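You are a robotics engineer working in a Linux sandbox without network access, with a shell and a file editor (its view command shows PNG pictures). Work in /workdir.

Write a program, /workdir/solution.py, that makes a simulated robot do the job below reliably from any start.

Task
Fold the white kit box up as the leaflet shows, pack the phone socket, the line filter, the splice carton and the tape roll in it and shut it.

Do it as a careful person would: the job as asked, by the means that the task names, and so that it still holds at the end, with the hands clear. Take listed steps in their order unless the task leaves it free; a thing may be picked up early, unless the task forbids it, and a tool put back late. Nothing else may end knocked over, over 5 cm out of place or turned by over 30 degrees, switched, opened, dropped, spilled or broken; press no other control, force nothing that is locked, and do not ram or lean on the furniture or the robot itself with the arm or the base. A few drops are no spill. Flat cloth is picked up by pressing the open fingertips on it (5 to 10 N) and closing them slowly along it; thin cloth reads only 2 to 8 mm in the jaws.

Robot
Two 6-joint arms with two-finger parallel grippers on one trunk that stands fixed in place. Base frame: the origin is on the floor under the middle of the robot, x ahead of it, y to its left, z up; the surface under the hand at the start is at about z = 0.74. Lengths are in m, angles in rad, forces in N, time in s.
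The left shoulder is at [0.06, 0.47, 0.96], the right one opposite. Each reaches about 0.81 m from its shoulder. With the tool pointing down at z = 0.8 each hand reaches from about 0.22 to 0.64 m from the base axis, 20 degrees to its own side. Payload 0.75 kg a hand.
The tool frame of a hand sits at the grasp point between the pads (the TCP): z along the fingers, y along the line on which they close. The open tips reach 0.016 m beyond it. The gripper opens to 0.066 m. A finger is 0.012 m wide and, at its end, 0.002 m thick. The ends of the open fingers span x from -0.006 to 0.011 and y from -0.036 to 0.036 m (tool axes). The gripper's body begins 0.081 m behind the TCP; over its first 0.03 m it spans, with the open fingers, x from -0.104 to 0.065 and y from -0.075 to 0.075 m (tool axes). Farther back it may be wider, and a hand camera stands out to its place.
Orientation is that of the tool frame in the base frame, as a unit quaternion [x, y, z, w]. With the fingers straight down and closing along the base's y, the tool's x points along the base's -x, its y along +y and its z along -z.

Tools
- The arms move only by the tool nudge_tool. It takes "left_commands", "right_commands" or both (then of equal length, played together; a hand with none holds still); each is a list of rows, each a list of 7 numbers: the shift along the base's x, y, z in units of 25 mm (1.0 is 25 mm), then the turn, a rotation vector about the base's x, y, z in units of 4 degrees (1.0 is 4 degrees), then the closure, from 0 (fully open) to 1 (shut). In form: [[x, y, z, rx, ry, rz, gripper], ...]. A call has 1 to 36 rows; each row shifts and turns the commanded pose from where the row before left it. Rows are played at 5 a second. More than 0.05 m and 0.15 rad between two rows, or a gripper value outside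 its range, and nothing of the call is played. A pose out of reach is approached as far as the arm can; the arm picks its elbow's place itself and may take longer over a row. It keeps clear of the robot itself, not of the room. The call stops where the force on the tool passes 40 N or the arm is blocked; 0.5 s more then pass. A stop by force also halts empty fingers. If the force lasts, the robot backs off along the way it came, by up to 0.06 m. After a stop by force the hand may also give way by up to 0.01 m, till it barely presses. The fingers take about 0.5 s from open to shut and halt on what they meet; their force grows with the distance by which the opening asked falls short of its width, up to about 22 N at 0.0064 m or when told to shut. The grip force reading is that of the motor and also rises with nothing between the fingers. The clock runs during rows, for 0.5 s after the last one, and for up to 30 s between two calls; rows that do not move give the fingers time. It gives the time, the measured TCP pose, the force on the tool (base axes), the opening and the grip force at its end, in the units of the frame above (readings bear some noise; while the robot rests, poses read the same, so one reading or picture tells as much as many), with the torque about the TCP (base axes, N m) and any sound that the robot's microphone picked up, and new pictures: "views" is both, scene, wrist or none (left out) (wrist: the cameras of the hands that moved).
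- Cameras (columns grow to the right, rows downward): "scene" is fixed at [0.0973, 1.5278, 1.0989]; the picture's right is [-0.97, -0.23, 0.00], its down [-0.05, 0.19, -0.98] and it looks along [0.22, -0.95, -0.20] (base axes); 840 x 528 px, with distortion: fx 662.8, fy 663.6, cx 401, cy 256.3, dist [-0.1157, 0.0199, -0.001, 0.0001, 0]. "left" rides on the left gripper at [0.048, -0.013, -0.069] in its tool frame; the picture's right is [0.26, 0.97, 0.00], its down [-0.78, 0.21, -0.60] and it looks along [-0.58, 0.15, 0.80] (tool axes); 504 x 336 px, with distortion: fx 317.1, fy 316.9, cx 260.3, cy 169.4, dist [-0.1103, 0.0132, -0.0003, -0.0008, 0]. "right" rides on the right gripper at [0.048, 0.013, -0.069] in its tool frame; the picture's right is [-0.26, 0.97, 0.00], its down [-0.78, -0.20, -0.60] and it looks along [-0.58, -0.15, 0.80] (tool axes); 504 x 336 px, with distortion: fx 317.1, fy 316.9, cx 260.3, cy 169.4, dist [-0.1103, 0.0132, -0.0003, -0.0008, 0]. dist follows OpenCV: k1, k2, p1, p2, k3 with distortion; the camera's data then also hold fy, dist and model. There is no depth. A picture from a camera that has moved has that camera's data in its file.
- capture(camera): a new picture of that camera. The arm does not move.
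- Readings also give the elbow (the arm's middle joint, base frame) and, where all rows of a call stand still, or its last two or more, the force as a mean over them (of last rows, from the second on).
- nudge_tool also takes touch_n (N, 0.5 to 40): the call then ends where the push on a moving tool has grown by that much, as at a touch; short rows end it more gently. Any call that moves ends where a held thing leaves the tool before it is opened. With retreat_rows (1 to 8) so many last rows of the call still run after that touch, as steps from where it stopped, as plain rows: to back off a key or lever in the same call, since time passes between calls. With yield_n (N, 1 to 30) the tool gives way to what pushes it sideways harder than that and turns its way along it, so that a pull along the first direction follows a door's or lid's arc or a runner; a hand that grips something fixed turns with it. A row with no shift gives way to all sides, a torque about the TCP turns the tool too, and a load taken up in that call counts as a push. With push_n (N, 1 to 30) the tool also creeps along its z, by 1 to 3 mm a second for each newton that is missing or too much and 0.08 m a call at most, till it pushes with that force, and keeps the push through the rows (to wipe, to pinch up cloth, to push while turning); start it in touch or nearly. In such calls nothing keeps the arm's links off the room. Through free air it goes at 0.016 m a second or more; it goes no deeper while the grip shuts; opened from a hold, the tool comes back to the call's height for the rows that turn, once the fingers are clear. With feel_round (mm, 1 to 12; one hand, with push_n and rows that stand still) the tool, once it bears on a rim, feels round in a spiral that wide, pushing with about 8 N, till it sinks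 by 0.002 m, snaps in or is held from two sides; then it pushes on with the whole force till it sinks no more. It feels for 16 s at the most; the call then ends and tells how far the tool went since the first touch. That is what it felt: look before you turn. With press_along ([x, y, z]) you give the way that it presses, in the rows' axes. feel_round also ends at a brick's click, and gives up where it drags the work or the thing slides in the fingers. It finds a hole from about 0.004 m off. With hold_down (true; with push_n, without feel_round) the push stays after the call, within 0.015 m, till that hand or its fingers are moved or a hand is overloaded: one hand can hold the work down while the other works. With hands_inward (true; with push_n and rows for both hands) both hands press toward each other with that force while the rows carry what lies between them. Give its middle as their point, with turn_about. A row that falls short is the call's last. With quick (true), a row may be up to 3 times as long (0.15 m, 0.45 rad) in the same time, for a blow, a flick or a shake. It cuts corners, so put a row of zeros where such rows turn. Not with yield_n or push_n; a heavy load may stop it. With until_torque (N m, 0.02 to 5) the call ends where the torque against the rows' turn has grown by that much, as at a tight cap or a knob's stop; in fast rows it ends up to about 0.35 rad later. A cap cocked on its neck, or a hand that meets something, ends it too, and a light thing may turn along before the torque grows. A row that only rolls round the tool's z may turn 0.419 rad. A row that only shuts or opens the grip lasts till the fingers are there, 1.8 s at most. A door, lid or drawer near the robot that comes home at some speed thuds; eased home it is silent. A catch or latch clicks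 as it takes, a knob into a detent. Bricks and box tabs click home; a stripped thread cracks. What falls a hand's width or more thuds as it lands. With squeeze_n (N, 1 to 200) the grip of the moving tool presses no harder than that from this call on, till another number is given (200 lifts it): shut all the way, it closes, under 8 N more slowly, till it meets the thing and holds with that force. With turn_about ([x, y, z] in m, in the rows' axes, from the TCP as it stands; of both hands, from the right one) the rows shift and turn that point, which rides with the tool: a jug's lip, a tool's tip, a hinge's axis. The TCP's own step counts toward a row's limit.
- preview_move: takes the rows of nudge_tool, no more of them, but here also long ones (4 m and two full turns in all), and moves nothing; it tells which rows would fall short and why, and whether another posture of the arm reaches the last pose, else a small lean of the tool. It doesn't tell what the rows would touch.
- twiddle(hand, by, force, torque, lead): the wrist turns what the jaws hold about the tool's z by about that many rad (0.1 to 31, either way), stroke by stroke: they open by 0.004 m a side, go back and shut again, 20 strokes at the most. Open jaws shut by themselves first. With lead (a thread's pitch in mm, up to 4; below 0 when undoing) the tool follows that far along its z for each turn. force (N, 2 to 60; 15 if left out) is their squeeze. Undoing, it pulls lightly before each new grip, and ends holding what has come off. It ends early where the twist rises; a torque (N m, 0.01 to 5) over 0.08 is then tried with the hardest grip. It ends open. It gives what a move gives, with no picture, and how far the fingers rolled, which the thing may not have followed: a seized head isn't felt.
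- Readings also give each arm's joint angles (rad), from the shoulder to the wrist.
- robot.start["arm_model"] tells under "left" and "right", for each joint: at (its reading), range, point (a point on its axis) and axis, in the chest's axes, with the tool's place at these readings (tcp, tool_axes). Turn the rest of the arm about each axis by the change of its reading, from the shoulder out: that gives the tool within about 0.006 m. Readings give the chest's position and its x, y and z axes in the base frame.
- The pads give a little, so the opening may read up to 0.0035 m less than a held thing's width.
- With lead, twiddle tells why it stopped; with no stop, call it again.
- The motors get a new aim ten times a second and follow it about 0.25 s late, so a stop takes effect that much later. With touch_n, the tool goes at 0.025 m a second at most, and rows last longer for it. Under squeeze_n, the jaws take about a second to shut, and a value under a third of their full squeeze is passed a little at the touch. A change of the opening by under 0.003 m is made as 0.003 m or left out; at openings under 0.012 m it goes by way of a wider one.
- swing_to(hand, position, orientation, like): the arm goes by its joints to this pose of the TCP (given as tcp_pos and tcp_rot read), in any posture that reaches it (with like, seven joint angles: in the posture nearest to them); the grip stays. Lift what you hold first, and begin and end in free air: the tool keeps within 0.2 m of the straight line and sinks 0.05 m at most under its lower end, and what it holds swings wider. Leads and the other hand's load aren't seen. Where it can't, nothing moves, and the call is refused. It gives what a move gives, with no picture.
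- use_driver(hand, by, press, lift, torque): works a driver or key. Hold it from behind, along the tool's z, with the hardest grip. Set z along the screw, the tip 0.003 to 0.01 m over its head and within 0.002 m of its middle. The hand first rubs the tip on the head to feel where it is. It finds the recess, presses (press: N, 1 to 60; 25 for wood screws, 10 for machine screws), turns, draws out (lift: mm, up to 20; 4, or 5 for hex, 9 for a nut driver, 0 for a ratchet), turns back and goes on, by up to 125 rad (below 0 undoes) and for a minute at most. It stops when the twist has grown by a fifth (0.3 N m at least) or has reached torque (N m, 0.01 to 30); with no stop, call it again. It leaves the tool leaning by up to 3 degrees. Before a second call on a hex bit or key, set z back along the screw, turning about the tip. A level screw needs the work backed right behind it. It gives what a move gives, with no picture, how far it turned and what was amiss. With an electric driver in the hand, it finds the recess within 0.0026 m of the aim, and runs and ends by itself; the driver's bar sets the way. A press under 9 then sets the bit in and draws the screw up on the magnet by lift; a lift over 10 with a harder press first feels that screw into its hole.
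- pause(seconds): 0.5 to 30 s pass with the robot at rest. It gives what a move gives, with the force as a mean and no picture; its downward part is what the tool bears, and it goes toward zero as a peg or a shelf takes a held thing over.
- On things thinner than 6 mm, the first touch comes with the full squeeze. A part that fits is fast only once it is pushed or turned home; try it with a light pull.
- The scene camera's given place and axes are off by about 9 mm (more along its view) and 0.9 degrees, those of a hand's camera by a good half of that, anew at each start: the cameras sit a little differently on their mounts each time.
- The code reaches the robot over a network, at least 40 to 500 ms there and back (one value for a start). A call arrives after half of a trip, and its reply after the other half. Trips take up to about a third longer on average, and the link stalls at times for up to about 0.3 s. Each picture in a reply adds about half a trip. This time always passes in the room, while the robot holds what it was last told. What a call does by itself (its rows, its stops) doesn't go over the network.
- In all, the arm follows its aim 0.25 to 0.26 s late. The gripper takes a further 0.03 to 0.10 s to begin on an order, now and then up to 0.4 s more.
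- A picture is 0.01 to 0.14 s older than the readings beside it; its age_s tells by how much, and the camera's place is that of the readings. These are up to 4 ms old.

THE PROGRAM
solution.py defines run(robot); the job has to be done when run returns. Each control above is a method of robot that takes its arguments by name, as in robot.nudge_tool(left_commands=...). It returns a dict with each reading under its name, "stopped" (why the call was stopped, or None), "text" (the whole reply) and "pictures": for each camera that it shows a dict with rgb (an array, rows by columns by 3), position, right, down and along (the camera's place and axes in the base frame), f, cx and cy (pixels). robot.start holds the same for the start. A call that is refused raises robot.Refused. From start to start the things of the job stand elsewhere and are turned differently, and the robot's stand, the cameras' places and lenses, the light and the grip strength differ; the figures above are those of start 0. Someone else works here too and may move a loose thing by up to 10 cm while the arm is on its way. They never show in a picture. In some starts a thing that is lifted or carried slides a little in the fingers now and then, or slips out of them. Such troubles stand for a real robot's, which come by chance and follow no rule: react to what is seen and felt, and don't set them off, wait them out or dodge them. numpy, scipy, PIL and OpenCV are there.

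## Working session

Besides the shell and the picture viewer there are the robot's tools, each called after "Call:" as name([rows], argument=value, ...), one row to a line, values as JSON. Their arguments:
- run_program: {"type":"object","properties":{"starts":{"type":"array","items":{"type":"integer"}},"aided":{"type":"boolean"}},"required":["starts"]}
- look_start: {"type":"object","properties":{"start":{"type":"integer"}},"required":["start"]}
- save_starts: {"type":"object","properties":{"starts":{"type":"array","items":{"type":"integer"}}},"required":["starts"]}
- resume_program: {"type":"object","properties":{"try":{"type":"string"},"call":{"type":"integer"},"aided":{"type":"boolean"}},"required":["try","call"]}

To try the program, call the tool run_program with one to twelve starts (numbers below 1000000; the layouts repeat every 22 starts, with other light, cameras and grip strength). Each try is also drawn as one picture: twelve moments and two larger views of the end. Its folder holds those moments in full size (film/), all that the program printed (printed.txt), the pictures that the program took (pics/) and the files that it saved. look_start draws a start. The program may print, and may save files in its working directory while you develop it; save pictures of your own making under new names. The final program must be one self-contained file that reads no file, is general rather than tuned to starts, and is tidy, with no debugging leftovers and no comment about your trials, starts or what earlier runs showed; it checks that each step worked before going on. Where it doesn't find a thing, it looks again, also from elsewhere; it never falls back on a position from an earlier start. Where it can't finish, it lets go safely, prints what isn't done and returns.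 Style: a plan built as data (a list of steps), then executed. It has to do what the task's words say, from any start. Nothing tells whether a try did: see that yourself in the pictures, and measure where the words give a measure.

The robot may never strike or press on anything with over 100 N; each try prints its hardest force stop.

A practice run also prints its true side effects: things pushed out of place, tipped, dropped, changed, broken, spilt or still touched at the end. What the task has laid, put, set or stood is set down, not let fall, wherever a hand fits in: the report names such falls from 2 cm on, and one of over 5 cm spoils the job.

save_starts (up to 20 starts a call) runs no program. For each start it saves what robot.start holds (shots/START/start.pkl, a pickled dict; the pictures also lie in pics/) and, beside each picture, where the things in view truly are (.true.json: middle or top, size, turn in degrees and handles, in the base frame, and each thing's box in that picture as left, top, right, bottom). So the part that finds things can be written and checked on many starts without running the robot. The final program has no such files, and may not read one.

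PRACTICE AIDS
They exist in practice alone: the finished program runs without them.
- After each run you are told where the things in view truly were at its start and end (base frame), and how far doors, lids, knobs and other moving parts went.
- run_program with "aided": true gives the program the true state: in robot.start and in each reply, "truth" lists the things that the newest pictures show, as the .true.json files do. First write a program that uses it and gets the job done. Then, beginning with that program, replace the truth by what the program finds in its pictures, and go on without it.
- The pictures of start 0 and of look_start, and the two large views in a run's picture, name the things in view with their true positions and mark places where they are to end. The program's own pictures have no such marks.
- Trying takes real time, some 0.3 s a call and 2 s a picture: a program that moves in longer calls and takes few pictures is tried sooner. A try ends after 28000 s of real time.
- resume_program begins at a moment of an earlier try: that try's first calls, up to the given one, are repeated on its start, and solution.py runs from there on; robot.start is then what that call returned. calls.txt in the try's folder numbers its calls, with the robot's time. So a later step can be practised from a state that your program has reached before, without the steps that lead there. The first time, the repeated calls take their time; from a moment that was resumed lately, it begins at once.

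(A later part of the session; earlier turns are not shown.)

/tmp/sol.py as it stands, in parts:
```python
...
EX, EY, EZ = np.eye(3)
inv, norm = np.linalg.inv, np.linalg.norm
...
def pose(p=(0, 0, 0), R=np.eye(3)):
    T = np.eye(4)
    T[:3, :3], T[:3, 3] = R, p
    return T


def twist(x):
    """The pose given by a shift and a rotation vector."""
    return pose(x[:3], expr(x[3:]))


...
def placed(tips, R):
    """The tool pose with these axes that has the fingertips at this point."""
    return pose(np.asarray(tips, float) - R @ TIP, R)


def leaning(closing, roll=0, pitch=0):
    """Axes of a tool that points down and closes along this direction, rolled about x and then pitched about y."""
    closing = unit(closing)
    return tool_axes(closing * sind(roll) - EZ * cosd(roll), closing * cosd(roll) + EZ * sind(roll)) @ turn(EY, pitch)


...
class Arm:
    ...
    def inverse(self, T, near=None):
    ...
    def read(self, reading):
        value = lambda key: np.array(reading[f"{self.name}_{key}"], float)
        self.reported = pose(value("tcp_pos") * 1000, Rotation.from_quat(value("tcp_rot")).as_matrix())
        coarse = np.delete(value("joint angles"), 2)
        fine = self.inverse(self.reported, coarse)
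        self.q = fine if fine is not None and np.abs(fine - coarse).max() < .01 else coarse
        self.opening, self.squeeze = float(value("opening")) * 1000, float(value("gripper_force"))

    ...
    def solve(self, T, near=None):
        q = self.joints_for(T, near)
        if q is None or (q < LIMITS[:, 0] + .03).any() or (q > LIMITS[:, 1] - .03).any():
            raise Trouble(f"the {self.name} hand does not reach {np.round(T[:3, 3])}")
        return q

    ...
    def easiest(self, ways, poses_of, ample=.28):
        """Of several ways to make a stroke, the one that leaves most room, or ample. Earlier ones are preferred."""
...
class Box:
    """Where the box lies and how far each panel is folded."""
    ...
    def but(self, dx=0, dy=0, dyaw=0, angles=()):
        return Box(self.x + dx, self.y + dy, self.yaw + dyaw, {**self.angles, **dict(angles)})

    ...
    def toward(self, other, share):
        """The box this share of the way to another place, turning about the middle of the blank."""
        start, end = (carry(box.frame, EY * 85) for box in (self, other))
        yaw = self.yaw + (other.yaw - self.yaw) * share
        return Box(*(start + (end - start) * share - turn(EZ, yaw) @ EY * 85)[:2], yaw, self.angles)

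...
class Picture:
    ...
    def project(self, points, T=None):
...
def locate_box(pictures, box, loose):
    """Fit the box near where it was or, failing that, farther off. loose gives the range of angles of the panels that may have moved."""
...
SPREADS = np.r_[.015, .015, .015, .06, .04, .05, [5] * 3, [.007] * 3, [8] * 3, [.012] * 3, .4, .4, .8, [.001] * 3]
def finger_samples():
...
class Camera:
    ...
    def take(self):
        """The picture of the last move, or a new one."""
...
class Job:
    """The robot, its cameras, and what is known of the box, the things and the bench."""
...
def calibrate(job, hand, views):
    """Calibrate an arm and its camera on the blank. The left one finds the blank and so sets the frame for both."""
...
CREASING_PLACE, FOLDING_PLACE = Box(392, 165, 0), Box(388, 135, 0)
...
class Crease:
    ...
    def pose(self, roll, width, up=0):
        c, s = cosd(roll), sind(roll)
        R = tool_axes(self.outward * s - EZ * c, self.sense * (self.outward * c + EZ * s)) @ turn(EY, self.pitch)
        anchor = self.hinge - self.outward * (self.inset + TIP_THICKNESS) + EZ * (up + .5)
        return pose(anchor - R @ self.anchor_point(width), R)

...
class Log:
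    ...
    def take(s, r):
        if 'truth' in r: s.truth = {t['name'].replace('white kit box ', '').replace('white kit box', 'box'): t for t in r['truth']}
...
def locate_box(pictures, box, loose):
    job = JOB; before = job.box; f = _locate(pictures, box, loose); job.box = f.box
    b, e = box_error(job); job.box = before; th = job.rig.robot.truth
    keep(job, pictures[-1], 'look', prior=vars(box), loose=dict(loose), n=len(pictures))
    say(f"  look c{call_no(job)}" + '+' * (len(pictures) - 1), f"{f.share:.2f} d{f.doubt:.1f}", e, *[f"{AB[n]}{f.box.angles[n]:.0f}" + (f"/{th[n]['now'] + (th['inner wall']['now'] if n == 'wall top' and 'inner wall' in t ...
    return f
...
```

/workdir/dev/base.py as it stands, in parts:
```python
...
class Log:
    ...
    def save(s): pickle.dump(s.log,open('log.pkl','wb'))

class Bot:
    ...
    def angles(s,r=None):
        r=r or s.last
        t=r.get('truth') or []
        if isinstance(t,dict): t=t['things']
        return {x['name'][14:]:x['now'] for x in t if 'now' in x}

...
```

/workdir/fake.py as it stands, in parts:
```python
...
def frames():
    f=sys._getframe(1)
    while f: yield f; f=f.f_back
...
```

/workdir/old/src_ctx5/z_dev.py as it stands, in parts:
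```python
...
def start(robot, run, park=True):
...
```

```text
truly, at the start (base frame, m): white kit box middle [0.473, 0.211, 0.741], turned 17.0 degrees; phone socket middle [0.353, -0.1, 0.752], turned -70.0 degrees; white kit box inside top [0.473, 0.212, 0.742], turned 17.0 degrees; line filter middle [0.438, -0.088, 0.751], turned -114.0 degrees; splice carton middle [0.629, -0.182, 0.752], turned 64.0 degrees; tape roll middle [0.538, -0.061, 0.749], turned 113.0 degrees; white kit box left side middle [0.361, 0.177, 0.741], turned to -0.0 degrees (shut 90.0, open 0.0); white kit box left front ear middle [0.397, 0.061, 0.741], turned to 0.0 degrees (shut 90.0, open 0.0); white kit box left back ear middle [0.326, 0.292, 0.741], turned to -0.0 degrees (shut 90.0, open 0.0); white kit box front wall middle [0.508, 0.096, 0.741], turned to 0.0 degrees (shut 90.0, open 0.0); white kit box back wall middle [0.438, 0.327, 0.741], turned to -0.1 degrees (shut 90.0, open 0.0); white kit box wall top middle [0.516, 0.069, 0.741], turned to -0.0 degrees (shut 90.0, open 0.0); white kit box inner wall middle [0.525, 0.042, 0.741], turned to -0.0 degrees (shut 90.0, open 0.0); white kit box right side middle [0.585, 0.245, 0.741], turned to -0.0 degrees (shut 90.0, open 0.0); white kit box right front ear middle [0.62, 0.129, 0.741], turned to 0.0 degrees (shut 90.0, open 0.0); white kit box left lid wing middle [0.299, 0.411, 0.741], turned to 0.0 degrees (shut 90.0, open 0.0)
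truly, at the end (base frame, m): white kit box middle [0.382, 0.133, 0.741], turned -1.0 degrees; white kit box back wall middle [0.383, 0.228, 0.767], turned to 87.8 degrees (shut 90.0, open 0.0); white kit box lid middle [0.382, 0.138, 0.79], turned to 94.1 degrees (shut 90.0, open 0.0); white kit box left lid wing middle [0.294, 0.136, 0.769], turned to 90.3 degrees (shut 90.0, open 0.0); white kit box left side middle [0.291, 0.134, 0.767], turned to 90.4 degrees (shut 90.0, open 0.0); white kit box right lid wing middle [0.467, 0.134, 0.769], turned to 95.8 degrees (shut 90.0, open 0.0); white kit box right side middle [0.472, 0.132, 0.767], turned to 91.3 degrees (shut 90.0, open 0.0); white kit box wall top middle [0.381, 0.04, 0.793], turned to 91.0 degrees (shut 90.0, open 0.0); white kit box lid flap middle [0.381, 0.047, 0.765], turned to 85.8 degrees (shut 90.0, open 0.0); white kit box inner wall middle [0.381, 0.043, 0.767], turned to 88.2 degrees (shut 90.0, open 0.0); white kit box front wall middle [0.381, 0.038, 0.767], turned to 89.5 degrees (shut 90.0, open 0.0)
truly, parts that move: white kit box left side turns from 90 (shut) to 0 (open) degrees: -0 at the start, -0 to 147.8 on the way, 90.4 at the end; white kit box left front ear turns from 90 (shut) to 0 (open) degrees: 0 at the start, -21.6 to 132.9 on the way, 89.6 at the end; white kit box left back ear turns from 90 (shut) to 0 (open) degrees: -0 at the start, -21.5 to 142.9 on the way, 89.5 at the end; white kit box front wall turns from 90 (shut) to 0 (open) degrees: 0 at the start, -0.1 to 93.1 on the way, 89.5 at the end; white kit box back wall turns from 90 (shut) to 0 (open) degrees: -0.1 at the start, -0.7 to 90.5 on the way, 87.8 at the end; white kit box wall top turns from 90 (shut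) to 0 (open) degrees: -0 at the start, -0.1 to 101.6 on the way, 91 at the end; white kit box inner wall turns from 90 (shut) to 0 (open) degrees: -0 at the start, -0.1 to 106.4 on the way, 88.2 at the end; white kit box right side turns from 90 (shut) to 0 (open) degrees: -0 at the start, -0 to 147.2 on the way, 91.3 at the end
way clear for the blank: the line filter is not where it was
The box is folded, packed and shut.

start 679: the program ran to its end; ended at 1776 s after 606 calls; force stops 0; side effects: none; picture: runs/072_start679/film.png
truly, at the start (base frame, m): white kit box middle [0.472, 0.221, 0.741], turned -17.0 degrees; phone socket middle [0.289, -0.123, 0.752], turned -84.0 degrees; white kit box inside top [0.473, 0.222, 0.742], turned -17.0 degrees; line filter middle [0.345, -0.039, 0.751], turned -6.0 degrees; splice carton middle [0.446, -0.091, 0.752], turned -35.0 degrees; tape roll middle [0.636, -0.105, 0.749], turned 55.0 degrees; white kit box left front ear middle [0.326, 0.138, 0.741], turned to -0.0 degrees (shut 90.0, open 0.0); white kit box front wall middle [0.438, 0.106, 0.741], turned to -0.0 degrees (shut 90.0, open 0.0); white kit box left side middle [0.36, 0.255, 0.741], turned to 0.0 degrees (shut 90.0, open 0.0); white kit box wall top middle [0.429, 0.078, 0.741], turned to -0.0 degrees (shut 90.0, open 0.0); white kit box inner wall middle [0.421, 0.052, 0.741], turned to -0.0 degrees (shut 90.0, open 0.0); white kit box right front ear middle [0.549, 0.071, 0.741], turned to -0.0 degrees (shut 90.0, open 0.0); white kit box left back ear middle [0.395, 0.37, 0.741], turned to 0.0 degrees (shut 90.0, open 0.0); white kit box right side middle [0.584, 0.188, 0.741], turned to 0.0 degrees (shut 90.0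, open 0.0); white kit box back wall middle [0.507, 0.337, 0.741], turned to -0.0 degrees (shut 90.0, open 0.0)
truly, at the end (base frame, m): white kit box back wall middle [0.379, 0.228, 0.767], turned to 87.8 degrees (shut 90.0, open 0.0); white kit box lid middle [0.38, 0.138, 0.79], turned to 94.0 degrees (shut 90.0, open 0.0); white kit box left lid wing middle [0.293, 0.133, 0.769], turned to 89.4 degrees (shut 90.0, open 0.0); white kit box left side middle [0.29, 0.131, 0.767], turned to 90.8 degrees (shut 90.0, open 0.0); white kit box right lid wing middle [0.466, 0.136, 0.769], turned to 94.5 degrees (shut 90.0, open 0.0); white kit box right side middle [0.471, 0.133, 0.767], turned to 90.9 degrees (shut 90.0, open 0.0); white kit box wall top middle [0.382, 0.04, 0.793], turned to 91.7 degrees (shut 90.0, open 0.0); white kit box lid flap middle [0.382, 0.046, 0.765], turned to 85.9 degrees (shut 90.0, open 0.0); white kit box inner wall middle [0.382, 0.042, 0.767], turned to 87.5 degrees (shut 90.0, open 0.0); white kit box front wall middle [0.382, 0.037, 0.767], turned to 89.5 degrees (shut 90.0, open 0.0)
truly, parts that move: white kit box left front ear turns from 90 (shut) to 0 (open) degrees: -0 at the start, -11.3 to 136.5 on the way, 89.6 at the end; white kit box front wall turns from 90 (shut) to 0 (open) degrees: -0 at the start, -0.1 to 94.1 on the way, 89.5 at the end; white kit box left side turns from 90 (shut) to 0 (open) degrees: 0 at the start, 0 to 143.5 on the way, 90.8 at the end; white kit box wall top turns from 90 (shut) to 0 (open) degrees: -0 at the start, -0.1 to 101.7 on the way, 91.7 at the end; white kit box inner wall turns from 90 (shut) to 0 (open) degrees: -0 at the start, -0.6 to 106.8 on the way, 87.5 at the end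; white kit box right front ear turns from 90 (shut) to 0 (open) degrees: -0 at the start, -11.7 to 135.5 on the way, 89.6 at the end; white kit box left back ear turns from 90 (shut) to 0 (open) degrees: 0 at the start, -15.6 to 140.5 on the way, 89.5 at the end; white kit box right side turns from 90 (shut) to 0 (open) degrees: 0 at the start, 0 to 143 on the way, 90.9 at the end
The box is folded, packed and shut.

start 680: the program ran to its end; ended at 1753 s after 605 calls; force stops 0; side effects: none; picture: runs/072_start680/film.png
truly, at the start (base frame, m): white kit box middle [0.377, 0.114, 0.741], turned 20.0 degrees; phone socket middle [0.33, -0.223, 0.752], turned 110.0 degrees; white kit box inside top [0.377, 0.115, 0.742], turned 20.0 degrees; line filter middle [0.624, -0.271, 0.751], turned 91.0 degrees; splice carton middle [0.492, -0.256, 0.752], turned 21.0 degrees; tape roll middle [0.578, -0.119, 0.749], turned 158.0 degrees; white kit box left side middle [0.267, 0.074, 0.741], turned to -0.0 degrees (shut 90.0, open 0.0); white kit box back wall middle [0.336, 0.227, 0.741], turned to -0.1 degrees (shut 90.0, open 0.0); white kit box left back ear middle [0.227, 0.187, 0.741], turned to -0.0 degrees (shut 90.0, open 0.0); white kit box front wall middle [0.418, 0.0, 0.741], turned to 0.0 degrees (shut 90.0, open 0.0); white kit box right side middle [0.487, 0.153, 0.741], turned to -0.0 degrees (shut 90.0, open 0.0); white kit box left front ear middle [0.308, -0.04, 0.741], turned to 0.0 degrees (shut 90.0, open 0.0); white kit box wall top middle [0.427, -0.026, 0.741], turned to -0.0 degrees (shut 90.0, open 0.0); white kit box right back ear middle [0.446, 0.266, 0.741], turned to -0.0 degrees (shut 90.0, open 0.0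); white kit box inner wall middle [0.437, -0.053, 0.741], turned to -0.0 degrees (shut 90.0, open 0.0); white kit box right front ear middle [0.528, 0.039, 0.741], turned to 0.0 degrees (shut 90.0, open 0.0)
truly, at the end (base frame, m): white kit box middle [0.384, 0.131, 0.741], turned 1.0 degrees; white kit box inside top [0.384, 0.132, 0.742], turned 1.0 degrees; white kit box back wall middle [0.383, 0.226, 0.767], turned to 87.8 degrees (shut 90.0, open 0.0); white kit box right back ear middle [0.446, 0.224, 0.766], turned to 89.5 degrees (shut 90.0, open 0.0); white kit box lid middle [0.384, 0.136, 0.79], turned to 94.1 degrees (shut 90.0, open 0.0); white kit box left lid wing middle [0.296, 0.132, 0.769], turned to 89.2 degrees (shut 90.0, open 0.0); white kit box left side middle [0.294, 0.13, 0.767], turned to 90.7 degrees (shut 90.0, open 0.0); white kit box right lid wing middle [0.471, 0.134, 0.769], turned to 92.9 degrees (shut 90.0, open 0.0); white kit box right side middle [0.475, 0.132, 0.767], turned to 91.0 degrees (shut 90.0, open 0.0); white kit box wall top middle [0.385, 0.038, 0.793], turned to 95.7 degrees (shut 90.0, open 0.0); white kit box lid flap middle [0.385, 0.045, 0.765], turned to 85.8 degrees (shut 90.0, open 0.0)
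truly, parts that move: white kit box left side turns from 90 (shut) to 0 (open) degrees: -0 at the start, -0 to 145.3 on the way, 90.7 at the end; white kit box back wall turns from 90 (shut) to 0 (open) degrees: -0.1 at the start, -1.7 to 90.5 on the way, 87.8 at the end; white kit box left back ear turns from 90 (shut) to 0 (open) degrees: -0 at the start, -16.4 to 141.3 on the way, 89.5 at the end; white kit box front wall turns from 90 (shut) to 0 (open) degrees: 0 at the start, -0.1 to 93.3 on the way, 89.5 at the end; white kit box right side turns from 90 (shut) to 0 (open) degrees: -0 at the start, -0 to 143.5 on the way, 91 at the end; white kit box left front ear turns from 90 (shut) to 0 (open) degrees: 0 at the start, -16.4 to 133.6 on the way, 89.6 at the end; white kit box wall top turns from 90 (shut) to 0 (open) degrees: -0 at the start, -0.1 to 101.6 on the way, 95.7 at the end; white kit box right back ear turns from 90 (shut) to 0 (open) degrees: -0 at the start, -11.7 to 140.5 on the way, 89.5 at the end
The box is folded, packed and shut.

start 681: the program ran to its end; ended at 1974 s after 663 calls; force stops 0; side effects: none; picture: runs/072_start681/film.png
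truly, at the start (base frame, m): white kit box middle [0.435, 0.016, 0.741], turned -16.0 degrees; phone socket middle [0.378, -0.263, 0.752], turned -141.0 degrees; white kit box inside top [0.436, 0.017, 0.742], turned -16.0 degrees; line filter middle [0.631, -0.226, 0.751], turned 150.0 degrees; splice carton middle [0.48, -0.278, 0.752], turned -98.0 degrees; tape roll middle [0.644, -0.137, 0.749], turned -65.0 degrees; white kit box left side middle [0.323, 0.049, 0.741], turned to 0.0 degrees (shut 90.0, open 0.0); white kit box left front ear middle [0.289, -0.068, 0.741], turned to -0.0 degrees (shut 90.0, open 0.0); white kit box left back ear middle [0.357, 0.164, 0.741], turned to 0.0 degrees (shut 90.0, open 0.0); white kit box front wall middle [0.402, -0.1, 0.741], turned to -0.0 degrees (shut 90.0, open 0.0); white kit box back wall middle [0.469, 0.132, 0.741], turned to -0.0 degrees (shut 90.0, open 0.0); white kit box wall top middle [0.394, -0.127, 0.741], turned to -0.0 degrees (shut 90.0, open 0.0); white kit box inner wall middle [0.386, -0.154, 0.741], turned to -0.0 degrees (shut 90.0, open 0.0); white kit box right side middle [0.548, -0.017, 0.741], turned to 0.0 degrees (shut 90.0, open 0.0); white kit box right front ear middle [0.514, -0.133, 0.741], turned to -0.0 degrees (shut 90.0, open 0.0); white kit box right back ear middle [0.581, 0.099, 0.741], turned to 0.0 degrees (shut 90.0, open 0.0)
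truly, at the end (base frame, m): white kit box back wall middle [0.38, 0.229, 0.767], turned to 88.0 degrees (shut 90.0, open 0.0); white kit box lid middle [0.383, 0.139, 0.79], turned to 94.0 degrees (shut 90.0, open 0.0); white kit box left lid wing middle [0.295, 0.134, 0.769], turned to 89.7 degrees (shut 90.0, open 0.0); white kit box left side middle [0.293, 0.131, 0.767], turned to 91.2 degrees (shut 90.0, open 0.0); white kit box right side middle [0.474, 0.136, 0.767], turned to 91.1 degrees (shut 90.0, open 0.0); white kit box wall top middle [0.386, 0.041, 0.793], turned to 90.2 degrees (shut 90.0, open 0.0); white kit box lid flap middle [0.385, 0.048, 0.765], turned to 86.0 degrees (shut 90.0, open 0.0); white kit box inner wall middle [0.386, 0.044, 0.767], turned to 89.0 degrees (shut 90.0, open 0.0)
truly, parts that move: white kit box left side turns from 90 (shut) to 0 (open) degrees: 0 at the start, 0 to 147.8 on the way, 91.2 at the end; white kit box left front ear turns from 90 (shut) to 0 (open) degrees: -0 at the start, -21.3 to 134.8 on the way, 89.6 at the end; white kit box left back ear turns from 90 (shut) to 0 (open) degrees: 0 at the start, -21.3 to 144.2 on the way, 89.6 at the end; white kit box front wall turns from 90 (shut) to 0 (open) degrees: -0 at the start, -0.1 to 91.6 on the way, 89.5 at the end; white kit box back wall turns from 90 (shut) to 0 (open) degrees: -0 at the start, -1 to 90.5 on the way, 88 at the end; white kit box wall top turns from 90 (shut) to 0 (open) degrees: -0 at the start, -0.2 to 101.2 on the way, 90.2 at the end; white kit box inner wall turns from 90 (shut) to 0 (open) degrees: -0 at the start, -0.6 to 107.6 on the way, 89 at the end; white kit box right side turns from 90 (shut) to 0 (open) degrees: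 0 at the start, 0 to 145.5 on the way, 91.1 at the end
splice carton packed: the splice carton is no longer under the hand
The box is folded, packed and shut.

start 682: the program ran to its end; ended at 1692 s after 552 calls; force stops 0; side effects: none; picture: runs/072_start682/film.png
truly, at the start (base frame, m): white kit box middle [0.441, 0.353, 0.741], turned 50.0 degrees; phone socket middle [0.381, 0.015, 0.752], turned -127.0 degrees; white kit box inside top [0.44, 0.354, 0.742], turned 50.0 degrees; line filter middle [0.464, -0.051, 0.751], turned 79.0 degrees; splice carton middle [0.352, 0.113, 0.752], turned -99.0 degrees; tape roll middle [0.558, 0.056, 0.749], turned -12.0 degrees; white kit box back wall middle [0.348, 0.43, 0.741], turned to -0.1 degrees (shut 90.0, open 0.0); white kit box left side middle [0.366, 0.263, 0.741], turned to -0.0 degrees (shut 90.0, open 0.0); white kit box left back ear middle [0.274, 0.34, 0.741], turned to -0.0 degrees (shut 90.0, open 0.0); white kit box right side middle [0.516, 0.443, 0.741], turned to -0.0 degrees (shut 90.0, open 0.0); white kit box right back ear middle [0.423, 0.52, 0.741], turned to -0.0 degrees (shut 90.0, open 0.0); white kit box front wall middle [0.534, 0.276, 0.741], turned to 0.0 degrees (shut 90.0, open 0.0); white kit box lid middle [0.258, 0.505, 0.741], turned to 0.1 degrees (shut 90.0, open 0.0); white kit box left front ear middle [0.46, 0.186, 0.741], turned to 0.0 degrees (shut 90.0, open 0.0); white kit box left lid wing middle [0.186, 0.424, 0.741], turned to 0.0 degrees (shut 90.0, open 0.0); white kit box wall top middle [0.555, 0.258, 0.741], turned to -0.0 degrees (shut 90.0, open 0.0)
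truly, at the end (base frame, m): white kit box inside top [0.382, 0.14, 0.742], turned 0.0 degrees; white kit box back wall middle [0.381, 0.234, 0.767], turned to 89.1 degrees (shut 90.0, open 0.0); white kit box lid middle [0.382, 0.143, 0.79], turned to 92.8 degrees (shut 90.0, open 0.0); white kit box left lid wing middle [0.294, 0.139, 0.769], turned to 89.4 degrees (shut 90.0, open 0.0); white kit box left side middle [0.291, 0.138, 0.767], turned to 90.9 degrees (shut 90.0, open 0.0); white kit box right lid wing middle [0.468, 0.141, 0.769], turned to 94.3 degrees (shut 90.0, open 0.0); white kit box right side middle [0.473, 0.14, 0.767], turned to 90.3 degrees (shut 90.0, open 0.0); white kit box wall top middle [0.382, 0.046, 0.793], turned to 87.6 degrees (shut 90.0, open 0.0); white kit box lid flap middle [0.382, 0.052, 0.765], turned to 87.3 degrees (shut 90.0, open 0.0); white kit box inner wall middle [0.382, 0.049, 0.768], turned to 91.6 degrees (shut 90.0, open 0.0); white kit box front wall middle [0.382, 0.044, 0.767], turned to 89.5 degrees (shut 90.0, open 0.0)
truly, parts that move: white kit box back wall turns from 90 (shut) to 0 (open) degrees: -0.1 at the start, -1.1 to 90.5 on the way, 89.1 at the end; white kit box left side turns from 90 (shut) to 0 (open) degrees: -0 at the start, -0 to 148.5 on the way, 90.9 at the end; white kit box left back ear turns from 90 (shut) to 0 (open) degrees: -0 at the start, -22.9 to 143 on the way, 89.6 at the end; white kit box right side turns from 90 (shut) to 0 (open) degrees: -0 at the start, -0 to 142.5 on the way, 90.3 at the end; white kit box right back ear turns from 90 (shut) to 0 (open) degrees: -0 at the start, -11 to 141.4 on the way, 89.6 at the end; white kit box front wall turns from 90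 (shut) to 0 (open) degrees: 0 at the start, -0.1 to 92.6 on the way, 89.5 at the end; white kit box lid turns from 90 (shut) to 0 (open) degrees: 0.1 at the start, -2.2 to 92.8 on the way, 92.8 at the end; white kit box left front ear turns from 90 (shut) to 0 (open) degrees: 0 at the start, -23 to 134.7 on the way, 89.6 at the end
The box is folded, packed and shut.

start 683: the program ran to its end; ended at 1660 s after 531 calls; force stops 0; side effects: none; picture: runs/072_start683/film.png
truly, at the start (base frame, m): white kit box middle [0.35, 0.159, 0.741], turned 11.0 degrees; phone socket middle [0.456, -0.096, 0.752], turned -75.0 degrees; white kit box inside top [0.35, 0.16, 0.742], turned 11.0 degrees; line filter middle [0.557, -0.015, 0.751], turned 107.0 degrees; splice carton middle [0.31, -0.12, 0.752], turned 74.0 degrees; tape roll middle [0.549, -0.149, 0.749], turned -177.0 degrees; white kit box inner wall middle [0.385, -0.015, 0.741], turned to -0.0 degrees (shut 90.0, open 0.0); white kit box front wall middle [0.374, 0.04, 0.741], turned to -0.0 degrees (shut 90.0, open 0.0); white kit box wall top middle [0.38, 0.012, 0.741], turned to -0.0 degrees (shut 90.0, open 0.0); white kit box left side middle [0.235, 0.136, 0.741], turned to 0.0 degrees (shut 90.0, open 0.0); white kit box left front ear middle [0.26, 0.017, 0.741], turned to -0.0 degrees (shut 90.0, open 0.0); white kit box right side middle [0.465, 0.182, 0.741], turned to 0.0 degrees (shut 90.0, open 0.0); white kit box back wall middle [0.326, 0.277, 0.741], turned to -0.0 degrees (shut 90.0, open 0.0); white kit box right front ear middle [0.489, 0.062, 0.741], turned to -0.0 degrees (shut 90.0, open 0.0); white kit box left back ear middle [0.212, 0.253,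 0.741], turned to 0.0 degrees (shut 90.0, open 0.0); white kit box right back ear middle [0.441, 0.299, 0.741], turned to 0.0 degrees (shut 90.0, open 0.0)
truly, at the end (base frame, m): white kit box back wall middle [0.385, 0.218, 0.767], turned to 87.8 degrees (shut 90.0, open 0.0); white kit box lid middle [0.382, 0.128, 0.79], turned to 94.0 degrees (shut 90.0, open 0.0); white kit box left lid wing middle [0.294, 0.128, 0.769], turned to 90.2 degrees (shut 90.0, open 0.0); white kit box left side middle [0.291, 0.126, 0.767], turned to 91.3 degrees (shut 90.0, open 0.0); white kit box right lid wing middle [0.469, 0.122, 0.769], turned to 89.9 degrees (shut 90.0, open 0.0); white kit box right side middle [0.473, 0.119, 0.767], turned to 89.9 degrees (shut 90.0, open 0.0); white kit box wall top middle [0.378, 0.03, 0.793], turned to 90.1 degrees (shut 90.0, open 0.0); white kit box lid flap middle [0.379, 0.036, 0.765], turned to 85.9 degrees (shut 90.0, open 0.0); white kit box inner wall middle [0.378, 0.033, 0.767], turned to 89.1 degrees (shut 90.0, open 0.0); white kit box front wall middle [0.378, 0.028, 0.767], turned to 89.5 degrees (shut 90.0, open 0.0)
truly, parts that move: white kit box inner wall turns from 90 (shut) to 0 (open) degrees: -0 at the start, -0 to 106 on the way, 89.1 at the end; white kit box front wall turns from 90 (shut) to 0 (open) degrees: -0 at the start, -0.1 to 93.6 on the way, 89.5 at the end; white kit box wall top turns from 90 (shut) to 0 (open) degrees: -0 at the start, -0.1 to 101.5 on the way, 90.1 at the end; white kit box left side turns from 90 (shut) to 0 (open) degrees: 0 at the start, 0 to 139.1 on the way, 91.3 at the end; white kit box left front ear turns from 90 (shut) to 0 (open) degrees: -0 at the start,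 -4.9 to 135.9 on the way, 89.6 at the end; white kit box right side turns from 90 (shut) to 0 (open) degrees: 0 at the start, 0 to 143.5 on the way, 89.9 at the end; white kit box back wall turns from 90 (shut) to 0 (open) degrees: -0 at the start, -1.5 to 90.5 on the way, 87.8 at the end; white kit box right front ear turns from 90 (shut) to 0 (open) degrees: -0 at the start, -12.9 to 134.1 on the way, 89.6 at the end
The box is folded, packed and shut.
```

```bash
cd /workdir; cp solution.py old/solution_072.py; rm -rf old/src_072; cp -r src old/src_072; awk '$1>=60{printf "%s:%.1f%s  ", $1,$2-p,($4=="nudge_tool"?"":"("$4")")} {p=$2}' runs/072_start672/calls.txt; echo; ls runs/072_start672/pics | grep png | tr '\n' ' '; python3 - <<'EOF'
from PIL import Image, ImageDraw
import glob
fs=sorted(glob.glob('runs/072_start672/pics/*_left.png'))[-8:]
W=Image.new('RGB',(378*4,252*2))
for i,n in enumerate(fs):
    im=Image.open(n).convert('RGB').resize((378,252)); ImageDraw.Draw(im).text((5,5),n[-12:],fill='red'); W.paste(im,(378*(i%4),252*(i//4)))
W.save('v/a.png')
EOF
for d in runs/069_start* runs/070_start*; do echo -n "${d#runs/}: "; sed -n '/^# 3 /,/^# 4 /p' $d/out.txt | grep -c look; done | tr '\n' ' '
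```

```text
60:2.8  61:1.8  62:1.1  63:1.1  64:1.4  65:2.5  66:3.2  67:1.1  68:2.3  69:1.8  70:1.6  71:2.5  72:4.5  73:4.5  74:1.8  75:1.1  76:1.3  77:3.7  78:3.3  79:2.3  80:2.4  81:4.2  82:4.5  83:1.7  84:2.4  85:3.7  86:1.2  87:2.6  88:3.5  89:2.9  90:2.0  91:2.2  92:2.5  93:1.1  94:3.1  95:3.0  96:2.9  97:1.8  98:1.9  99:2.5  100:1.2  101:1.1  102:3.6  103:3.9  104:3.2  105:1.7  106:2.4  107:2.5  108:1.2  109:1.1  110:3.1  111:4.2  112:4.1  113:1.7  114:2.8  115:2.5  116:1.1  117:1.2  118:3.1  119:1.4  120:1.5  121:1.5  122:4.7  
000_left.png 000_right.png 000_scene.png 004_left.png 006_left.png 008_left.png 009_left.png 011_left.png 013_left.png 014_left.png 016_left.png 018_left.png 022_left.png 023_left.png 025_left.png 026_left.png 028_left.png 030_left.png 032_left.png 036_left.png 039_left.png 041_left.png 061_left.png 062_left.png 064_left.png 077_left.png 079_left.png 081_left.png 093_left.png 094_left.png 096_left.png 107_left.png 116_left.png 124_left.png 133_left.png 142_left.png 069_start443: 1 069_start444: 1 069_start446: 1 069_start447: 1 069_start448: 1 069_start449: 1 069_start451: 1 069_start453: 1 069_start454: 1 069_start457: 1 069_start459: 1 069_start461: 1 070_start550: 1 070_start551: 1 070_start552: 1 070_start554: 1 070_start555: 1 070_start560: 1 070_start561: 1 070_start562: 1 070_start565: 1 070_start566: 1 070_start568: 1 070_start570: 1 
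```

View /workdir/runs/072_start672/film.png

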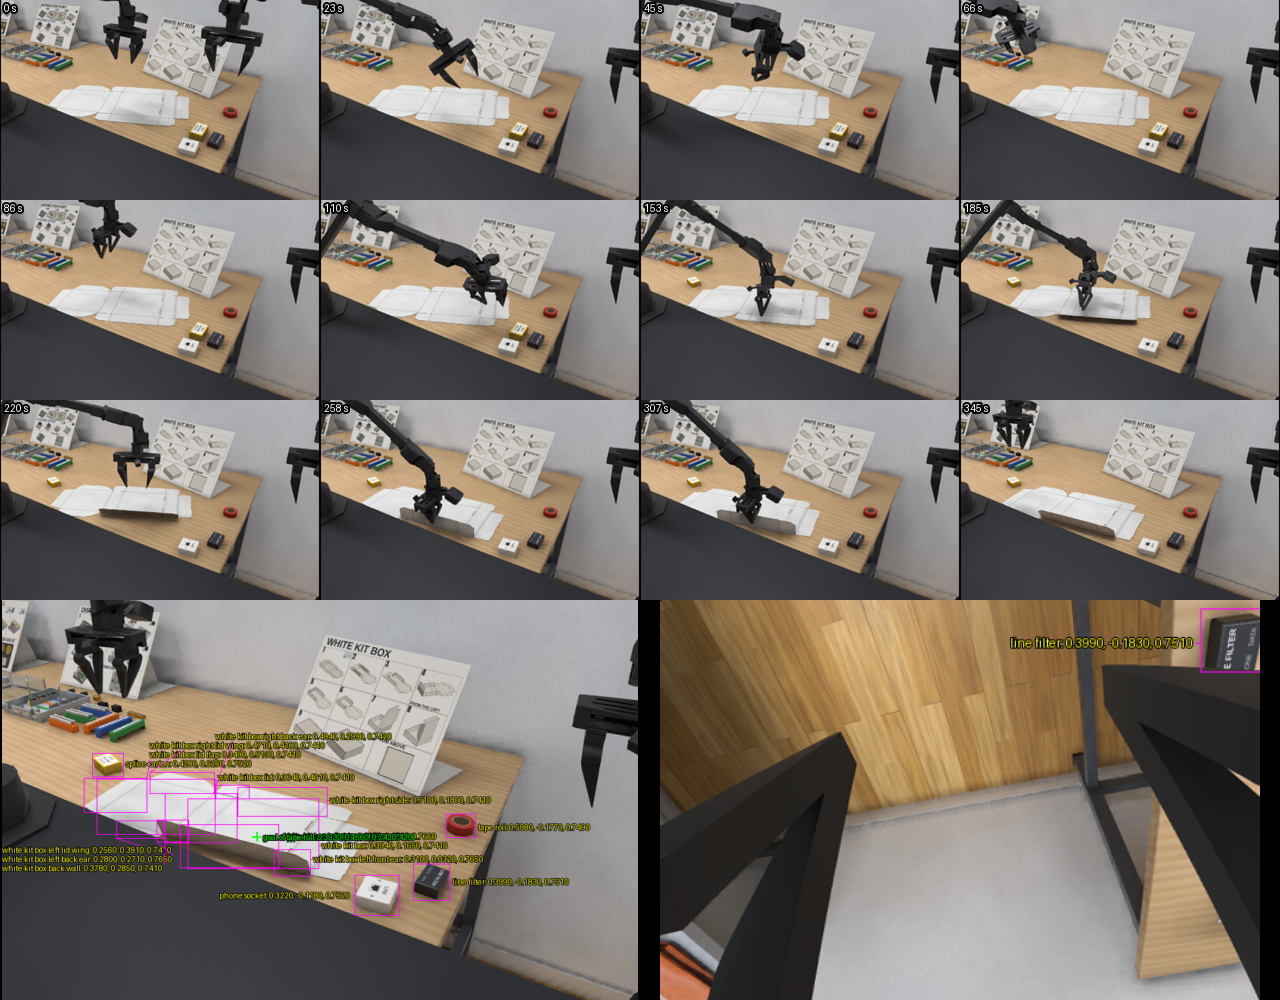

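View /workdir/v/a.png

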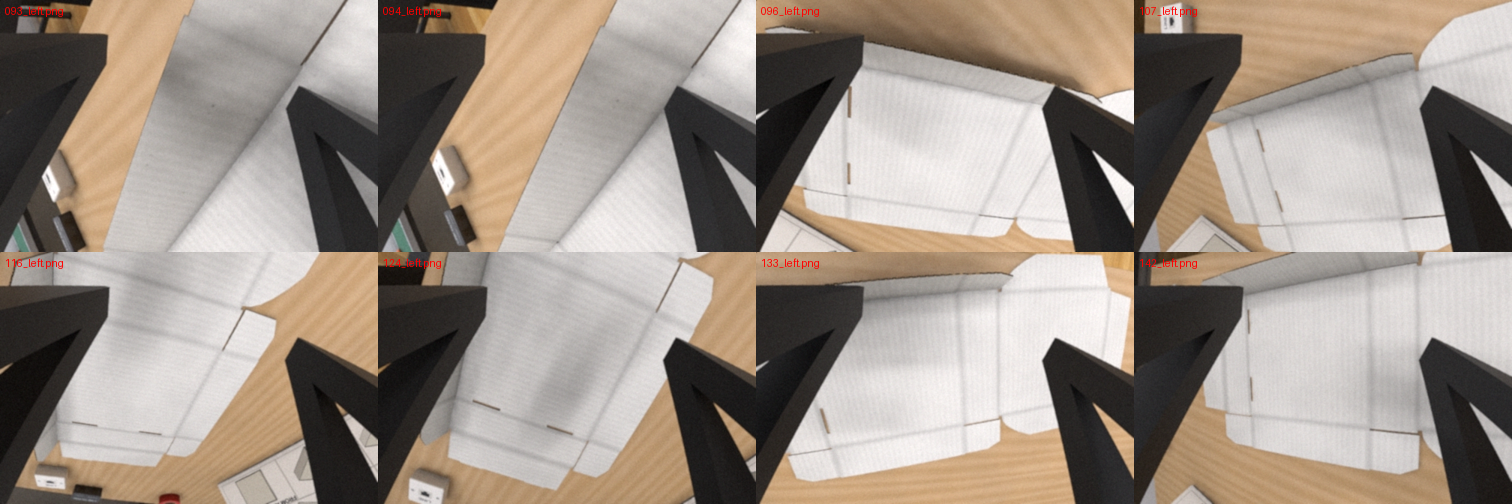

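View /workdir/runs/072_start683/film.png

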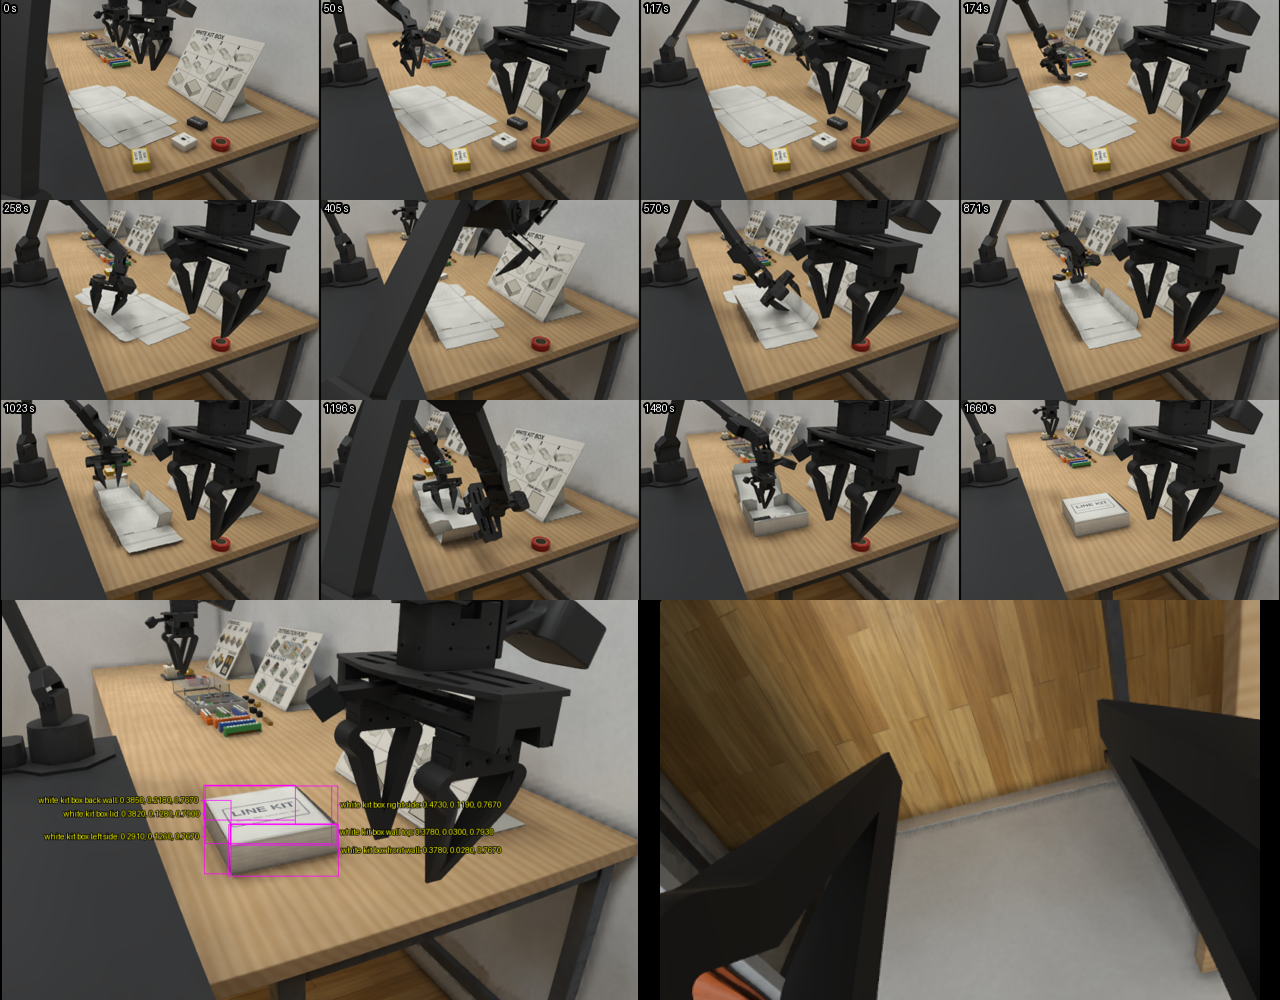

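Call:
save_starts(starts=[672])

```text
shots/672: start.pkl, pics/000_scene.true.json, pics/000_right.true.json, pics/000_left.true.json
```

```bash
cd /workdir; cat > an68.py <<'EOF'
import pickle,glob,json,sys
exec(''.join(open(f).read() for f in sorted(glob.glob('/workdir/src/[a-m]_*.py'))))
from PIL import Image
S=pickle.load(open('shots/672/start.pkl','rb'))
class R: start=S; Refused=Exception
job=Job(R); arm=job.left; cam=job.cameras[arm]; rig=job.rig
fs=sorted(glob.glob('runs/072_start672/pics/*_left.png'))[1:]
def load(f):
    shot=json.load(open(f[:-3]+'json')); shot['rgb']=np.array(Image.open(f).convert('RGB'))
    C=pose(np.array(shot['position'])*1000,Rotation.from_matrix(np.array([shot['right'],shot['down'],shot['along']]).T).as_matrix())
    arm.reported=C@inv(cam.mount); arm.q=arm.inverse(arm.reported); arm.aim=arm.q.copy(); rig.reply=dict(pictures=dict(left=shot))
it=iter(fs)
def travel(a,T,*x,**k):
    if k.get('views'): f=next(it); load(f); print(f[-12:-9],np.round(np.abs(arm.q-arm.solve(T)).max(),2),end=' | ')
rig.travel=travel; job.park=lambda a:None
print(calibrate(job,'left',13)); print(np.round(cam.values.reshape(4,6)*[1,1,1,1,1,1],3)); print(np.round((cam.values/SPREADS).reshape(4,6),1)); print(vars(job.box)['x'],job.box.y,job.box.yaw, cam.last.focal)
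e=cam.fingers(cam.values[6:12]); print('finger res',len(e),np.round(np.abs(e).mean(),2),np.round(np.abs(e).max(),2))
box=Box(394,165,7).but(angles={'left side':70})
for f in fs[-5:]:
    load(f); p=cam.take(); fit=locate_box([p],box,{}); print(f[-12:],round(fit.box.x,1),round(fit.box.y,1),round(fit.box.yaw,1),round(fit.share,2),round(fit.box.angles['left side']))
b=fit.box; frames=[b.toward(CREASING_PLACE,s).frame for s in np.linspace(0,1,7)]; grip=[-92,0,18]
ways=[(pitch,f) for pitch in (0,12,-12,24,-24,36,-36) for f in (np.array,flipped)]
w=arm.easiest(ways,lambda w:[F@placed(grip,w[1](leaning(EX,0,w[0]))) for F in frames[::3]]); print(w, np.round(arm.solve(frames[-1]@placed(grip,w[1](leaning(EX,0,w[0])))),2))
im=p.rgb.copy()
for x,y in p.project(finger_samples()[0],twist(cam.values[6:12])@cam.mount): cv2.circle(im,(int(x),int(y)),1,(255,0,0),-1)
Image.fromarray(im).resize((1008,672)).save('v/a.png')
EOF
python3 an68.py; for d in runs/070_start*; do echo -n "${d#runs/070_start}: "; sed -n '/^# 3 /,/^# 4 /p' $d/out.txt | grep look | tr -d '\n'; python3 - <<EOF
import pickle,zlib,re
S=pickle.load(open('$d/states.pkl','rb')); c=int(re.search(r'right hand calibrated c(\d+)',open('$d/out.txt').read())[1]); b=pickle.loads(zlib.decompress(S[c]))['box']; print(' ->',round(b['x']),round(b['y']),round(b['yaw'],1))
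EOF
done
```

```text
004 0.0 | 006 0.02 | 008 0.01 | 009 0.0 | 011 0.01 | 013 1.37 | 014 1.39 | 016 0.0 | 018 0.01 | 022 0.01 | 023 0.01 | 025 0.0 | 026 0.01 | 028 0.01 | 030 0.01 | True
[[-0.0000e+00 -2.0000e-03  5.0000e-03 -1.7000e-02 -6.0000e-03 -1.4900e-01]
 [-6.2440e+00  8.8000e-01  1.4718e+01 -6.0000e-03 -7.0000e-03 -1.3200e-01]
 [-3.0830e+00  6.2460e+00 -2.0100e-01  2.0000e-03  1.0000e-03  0.0000e+00]
 [-6.7220e+00  1.6420e+00 -3.3350e+00  2.0000e-03  1.0000e-03  0.0000e+00]]
[[ -0.   -0.1   0.3  -0.3  -0.1  -3. ]
 [ -1.2   0.2   2.9  -0.9  -1.  -18.8]
 [ -0.4   0.8  -0.    0.1   0.    0. ]
 [-16.8   4.1  -4.2   1.6   1.3   0.1]]
484.33285936954263 178.99064292540373 22.84800511707184 [317.1 316.9]
finger res 18 1.83 4.45
107_left.png 497.5 174.6 24.1 1.0 71
116_left.png 392.0 175.4 7.4 1.0 70
124_left.png 391.9 177.1 7.1 1.0 70
133_left.png 390.8 176.5 7.2 1.0 70
142_left.png 391.5 177.0 7.4 1.0 71
(0, <built-in function array>) [ 0.9   0.49  1.94  0.02  0.72 -0.52]
550:   look c122 1.00 d0.5 -0.5,-0.2,0.0 -> 394 165 0.1
551:   look c130 1.00 d0.5 -0.8,-0.5,-0.3 -> 393 163 0.2
552:   look c103 1.00 d0.7 -0.8,1.0,0.1 -> 392 165 0.2
554:   look c75 1.00 d0.5 0.4,0.8,0.2 -> 392 167 0.0
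555:   look c96 1.00 d0.7 -0.8,-0.5,-0.1 -> 396 164 1.0
560:   look c116 1.00 d0.5 -0.6,-0.3,-0.1 -> 391 165 0.2
561:   look c77 1.00 d0.7 -0.0,-0.2,0.1 -> 391 162 -0.0
562:   look c77 1.00 d0.6 -0.8,-0.4,-0.0 -> 391 163 -0.3
565:   look c72 1.00 d0.6 -0.5,0.4,-0.1 -> 392 165 0.1
566:   look c105 1.00 d0.7 0.3,0.3,0.2 -> 390 168 -0.4
568:   look c118 1.00 d0.5 -0.5,-0.5,-0.0 -> 392 163 -0.1
570:   look c98 1.00 d0.8 -0.5,0.5,0.0 -> 391 163 0.1
```

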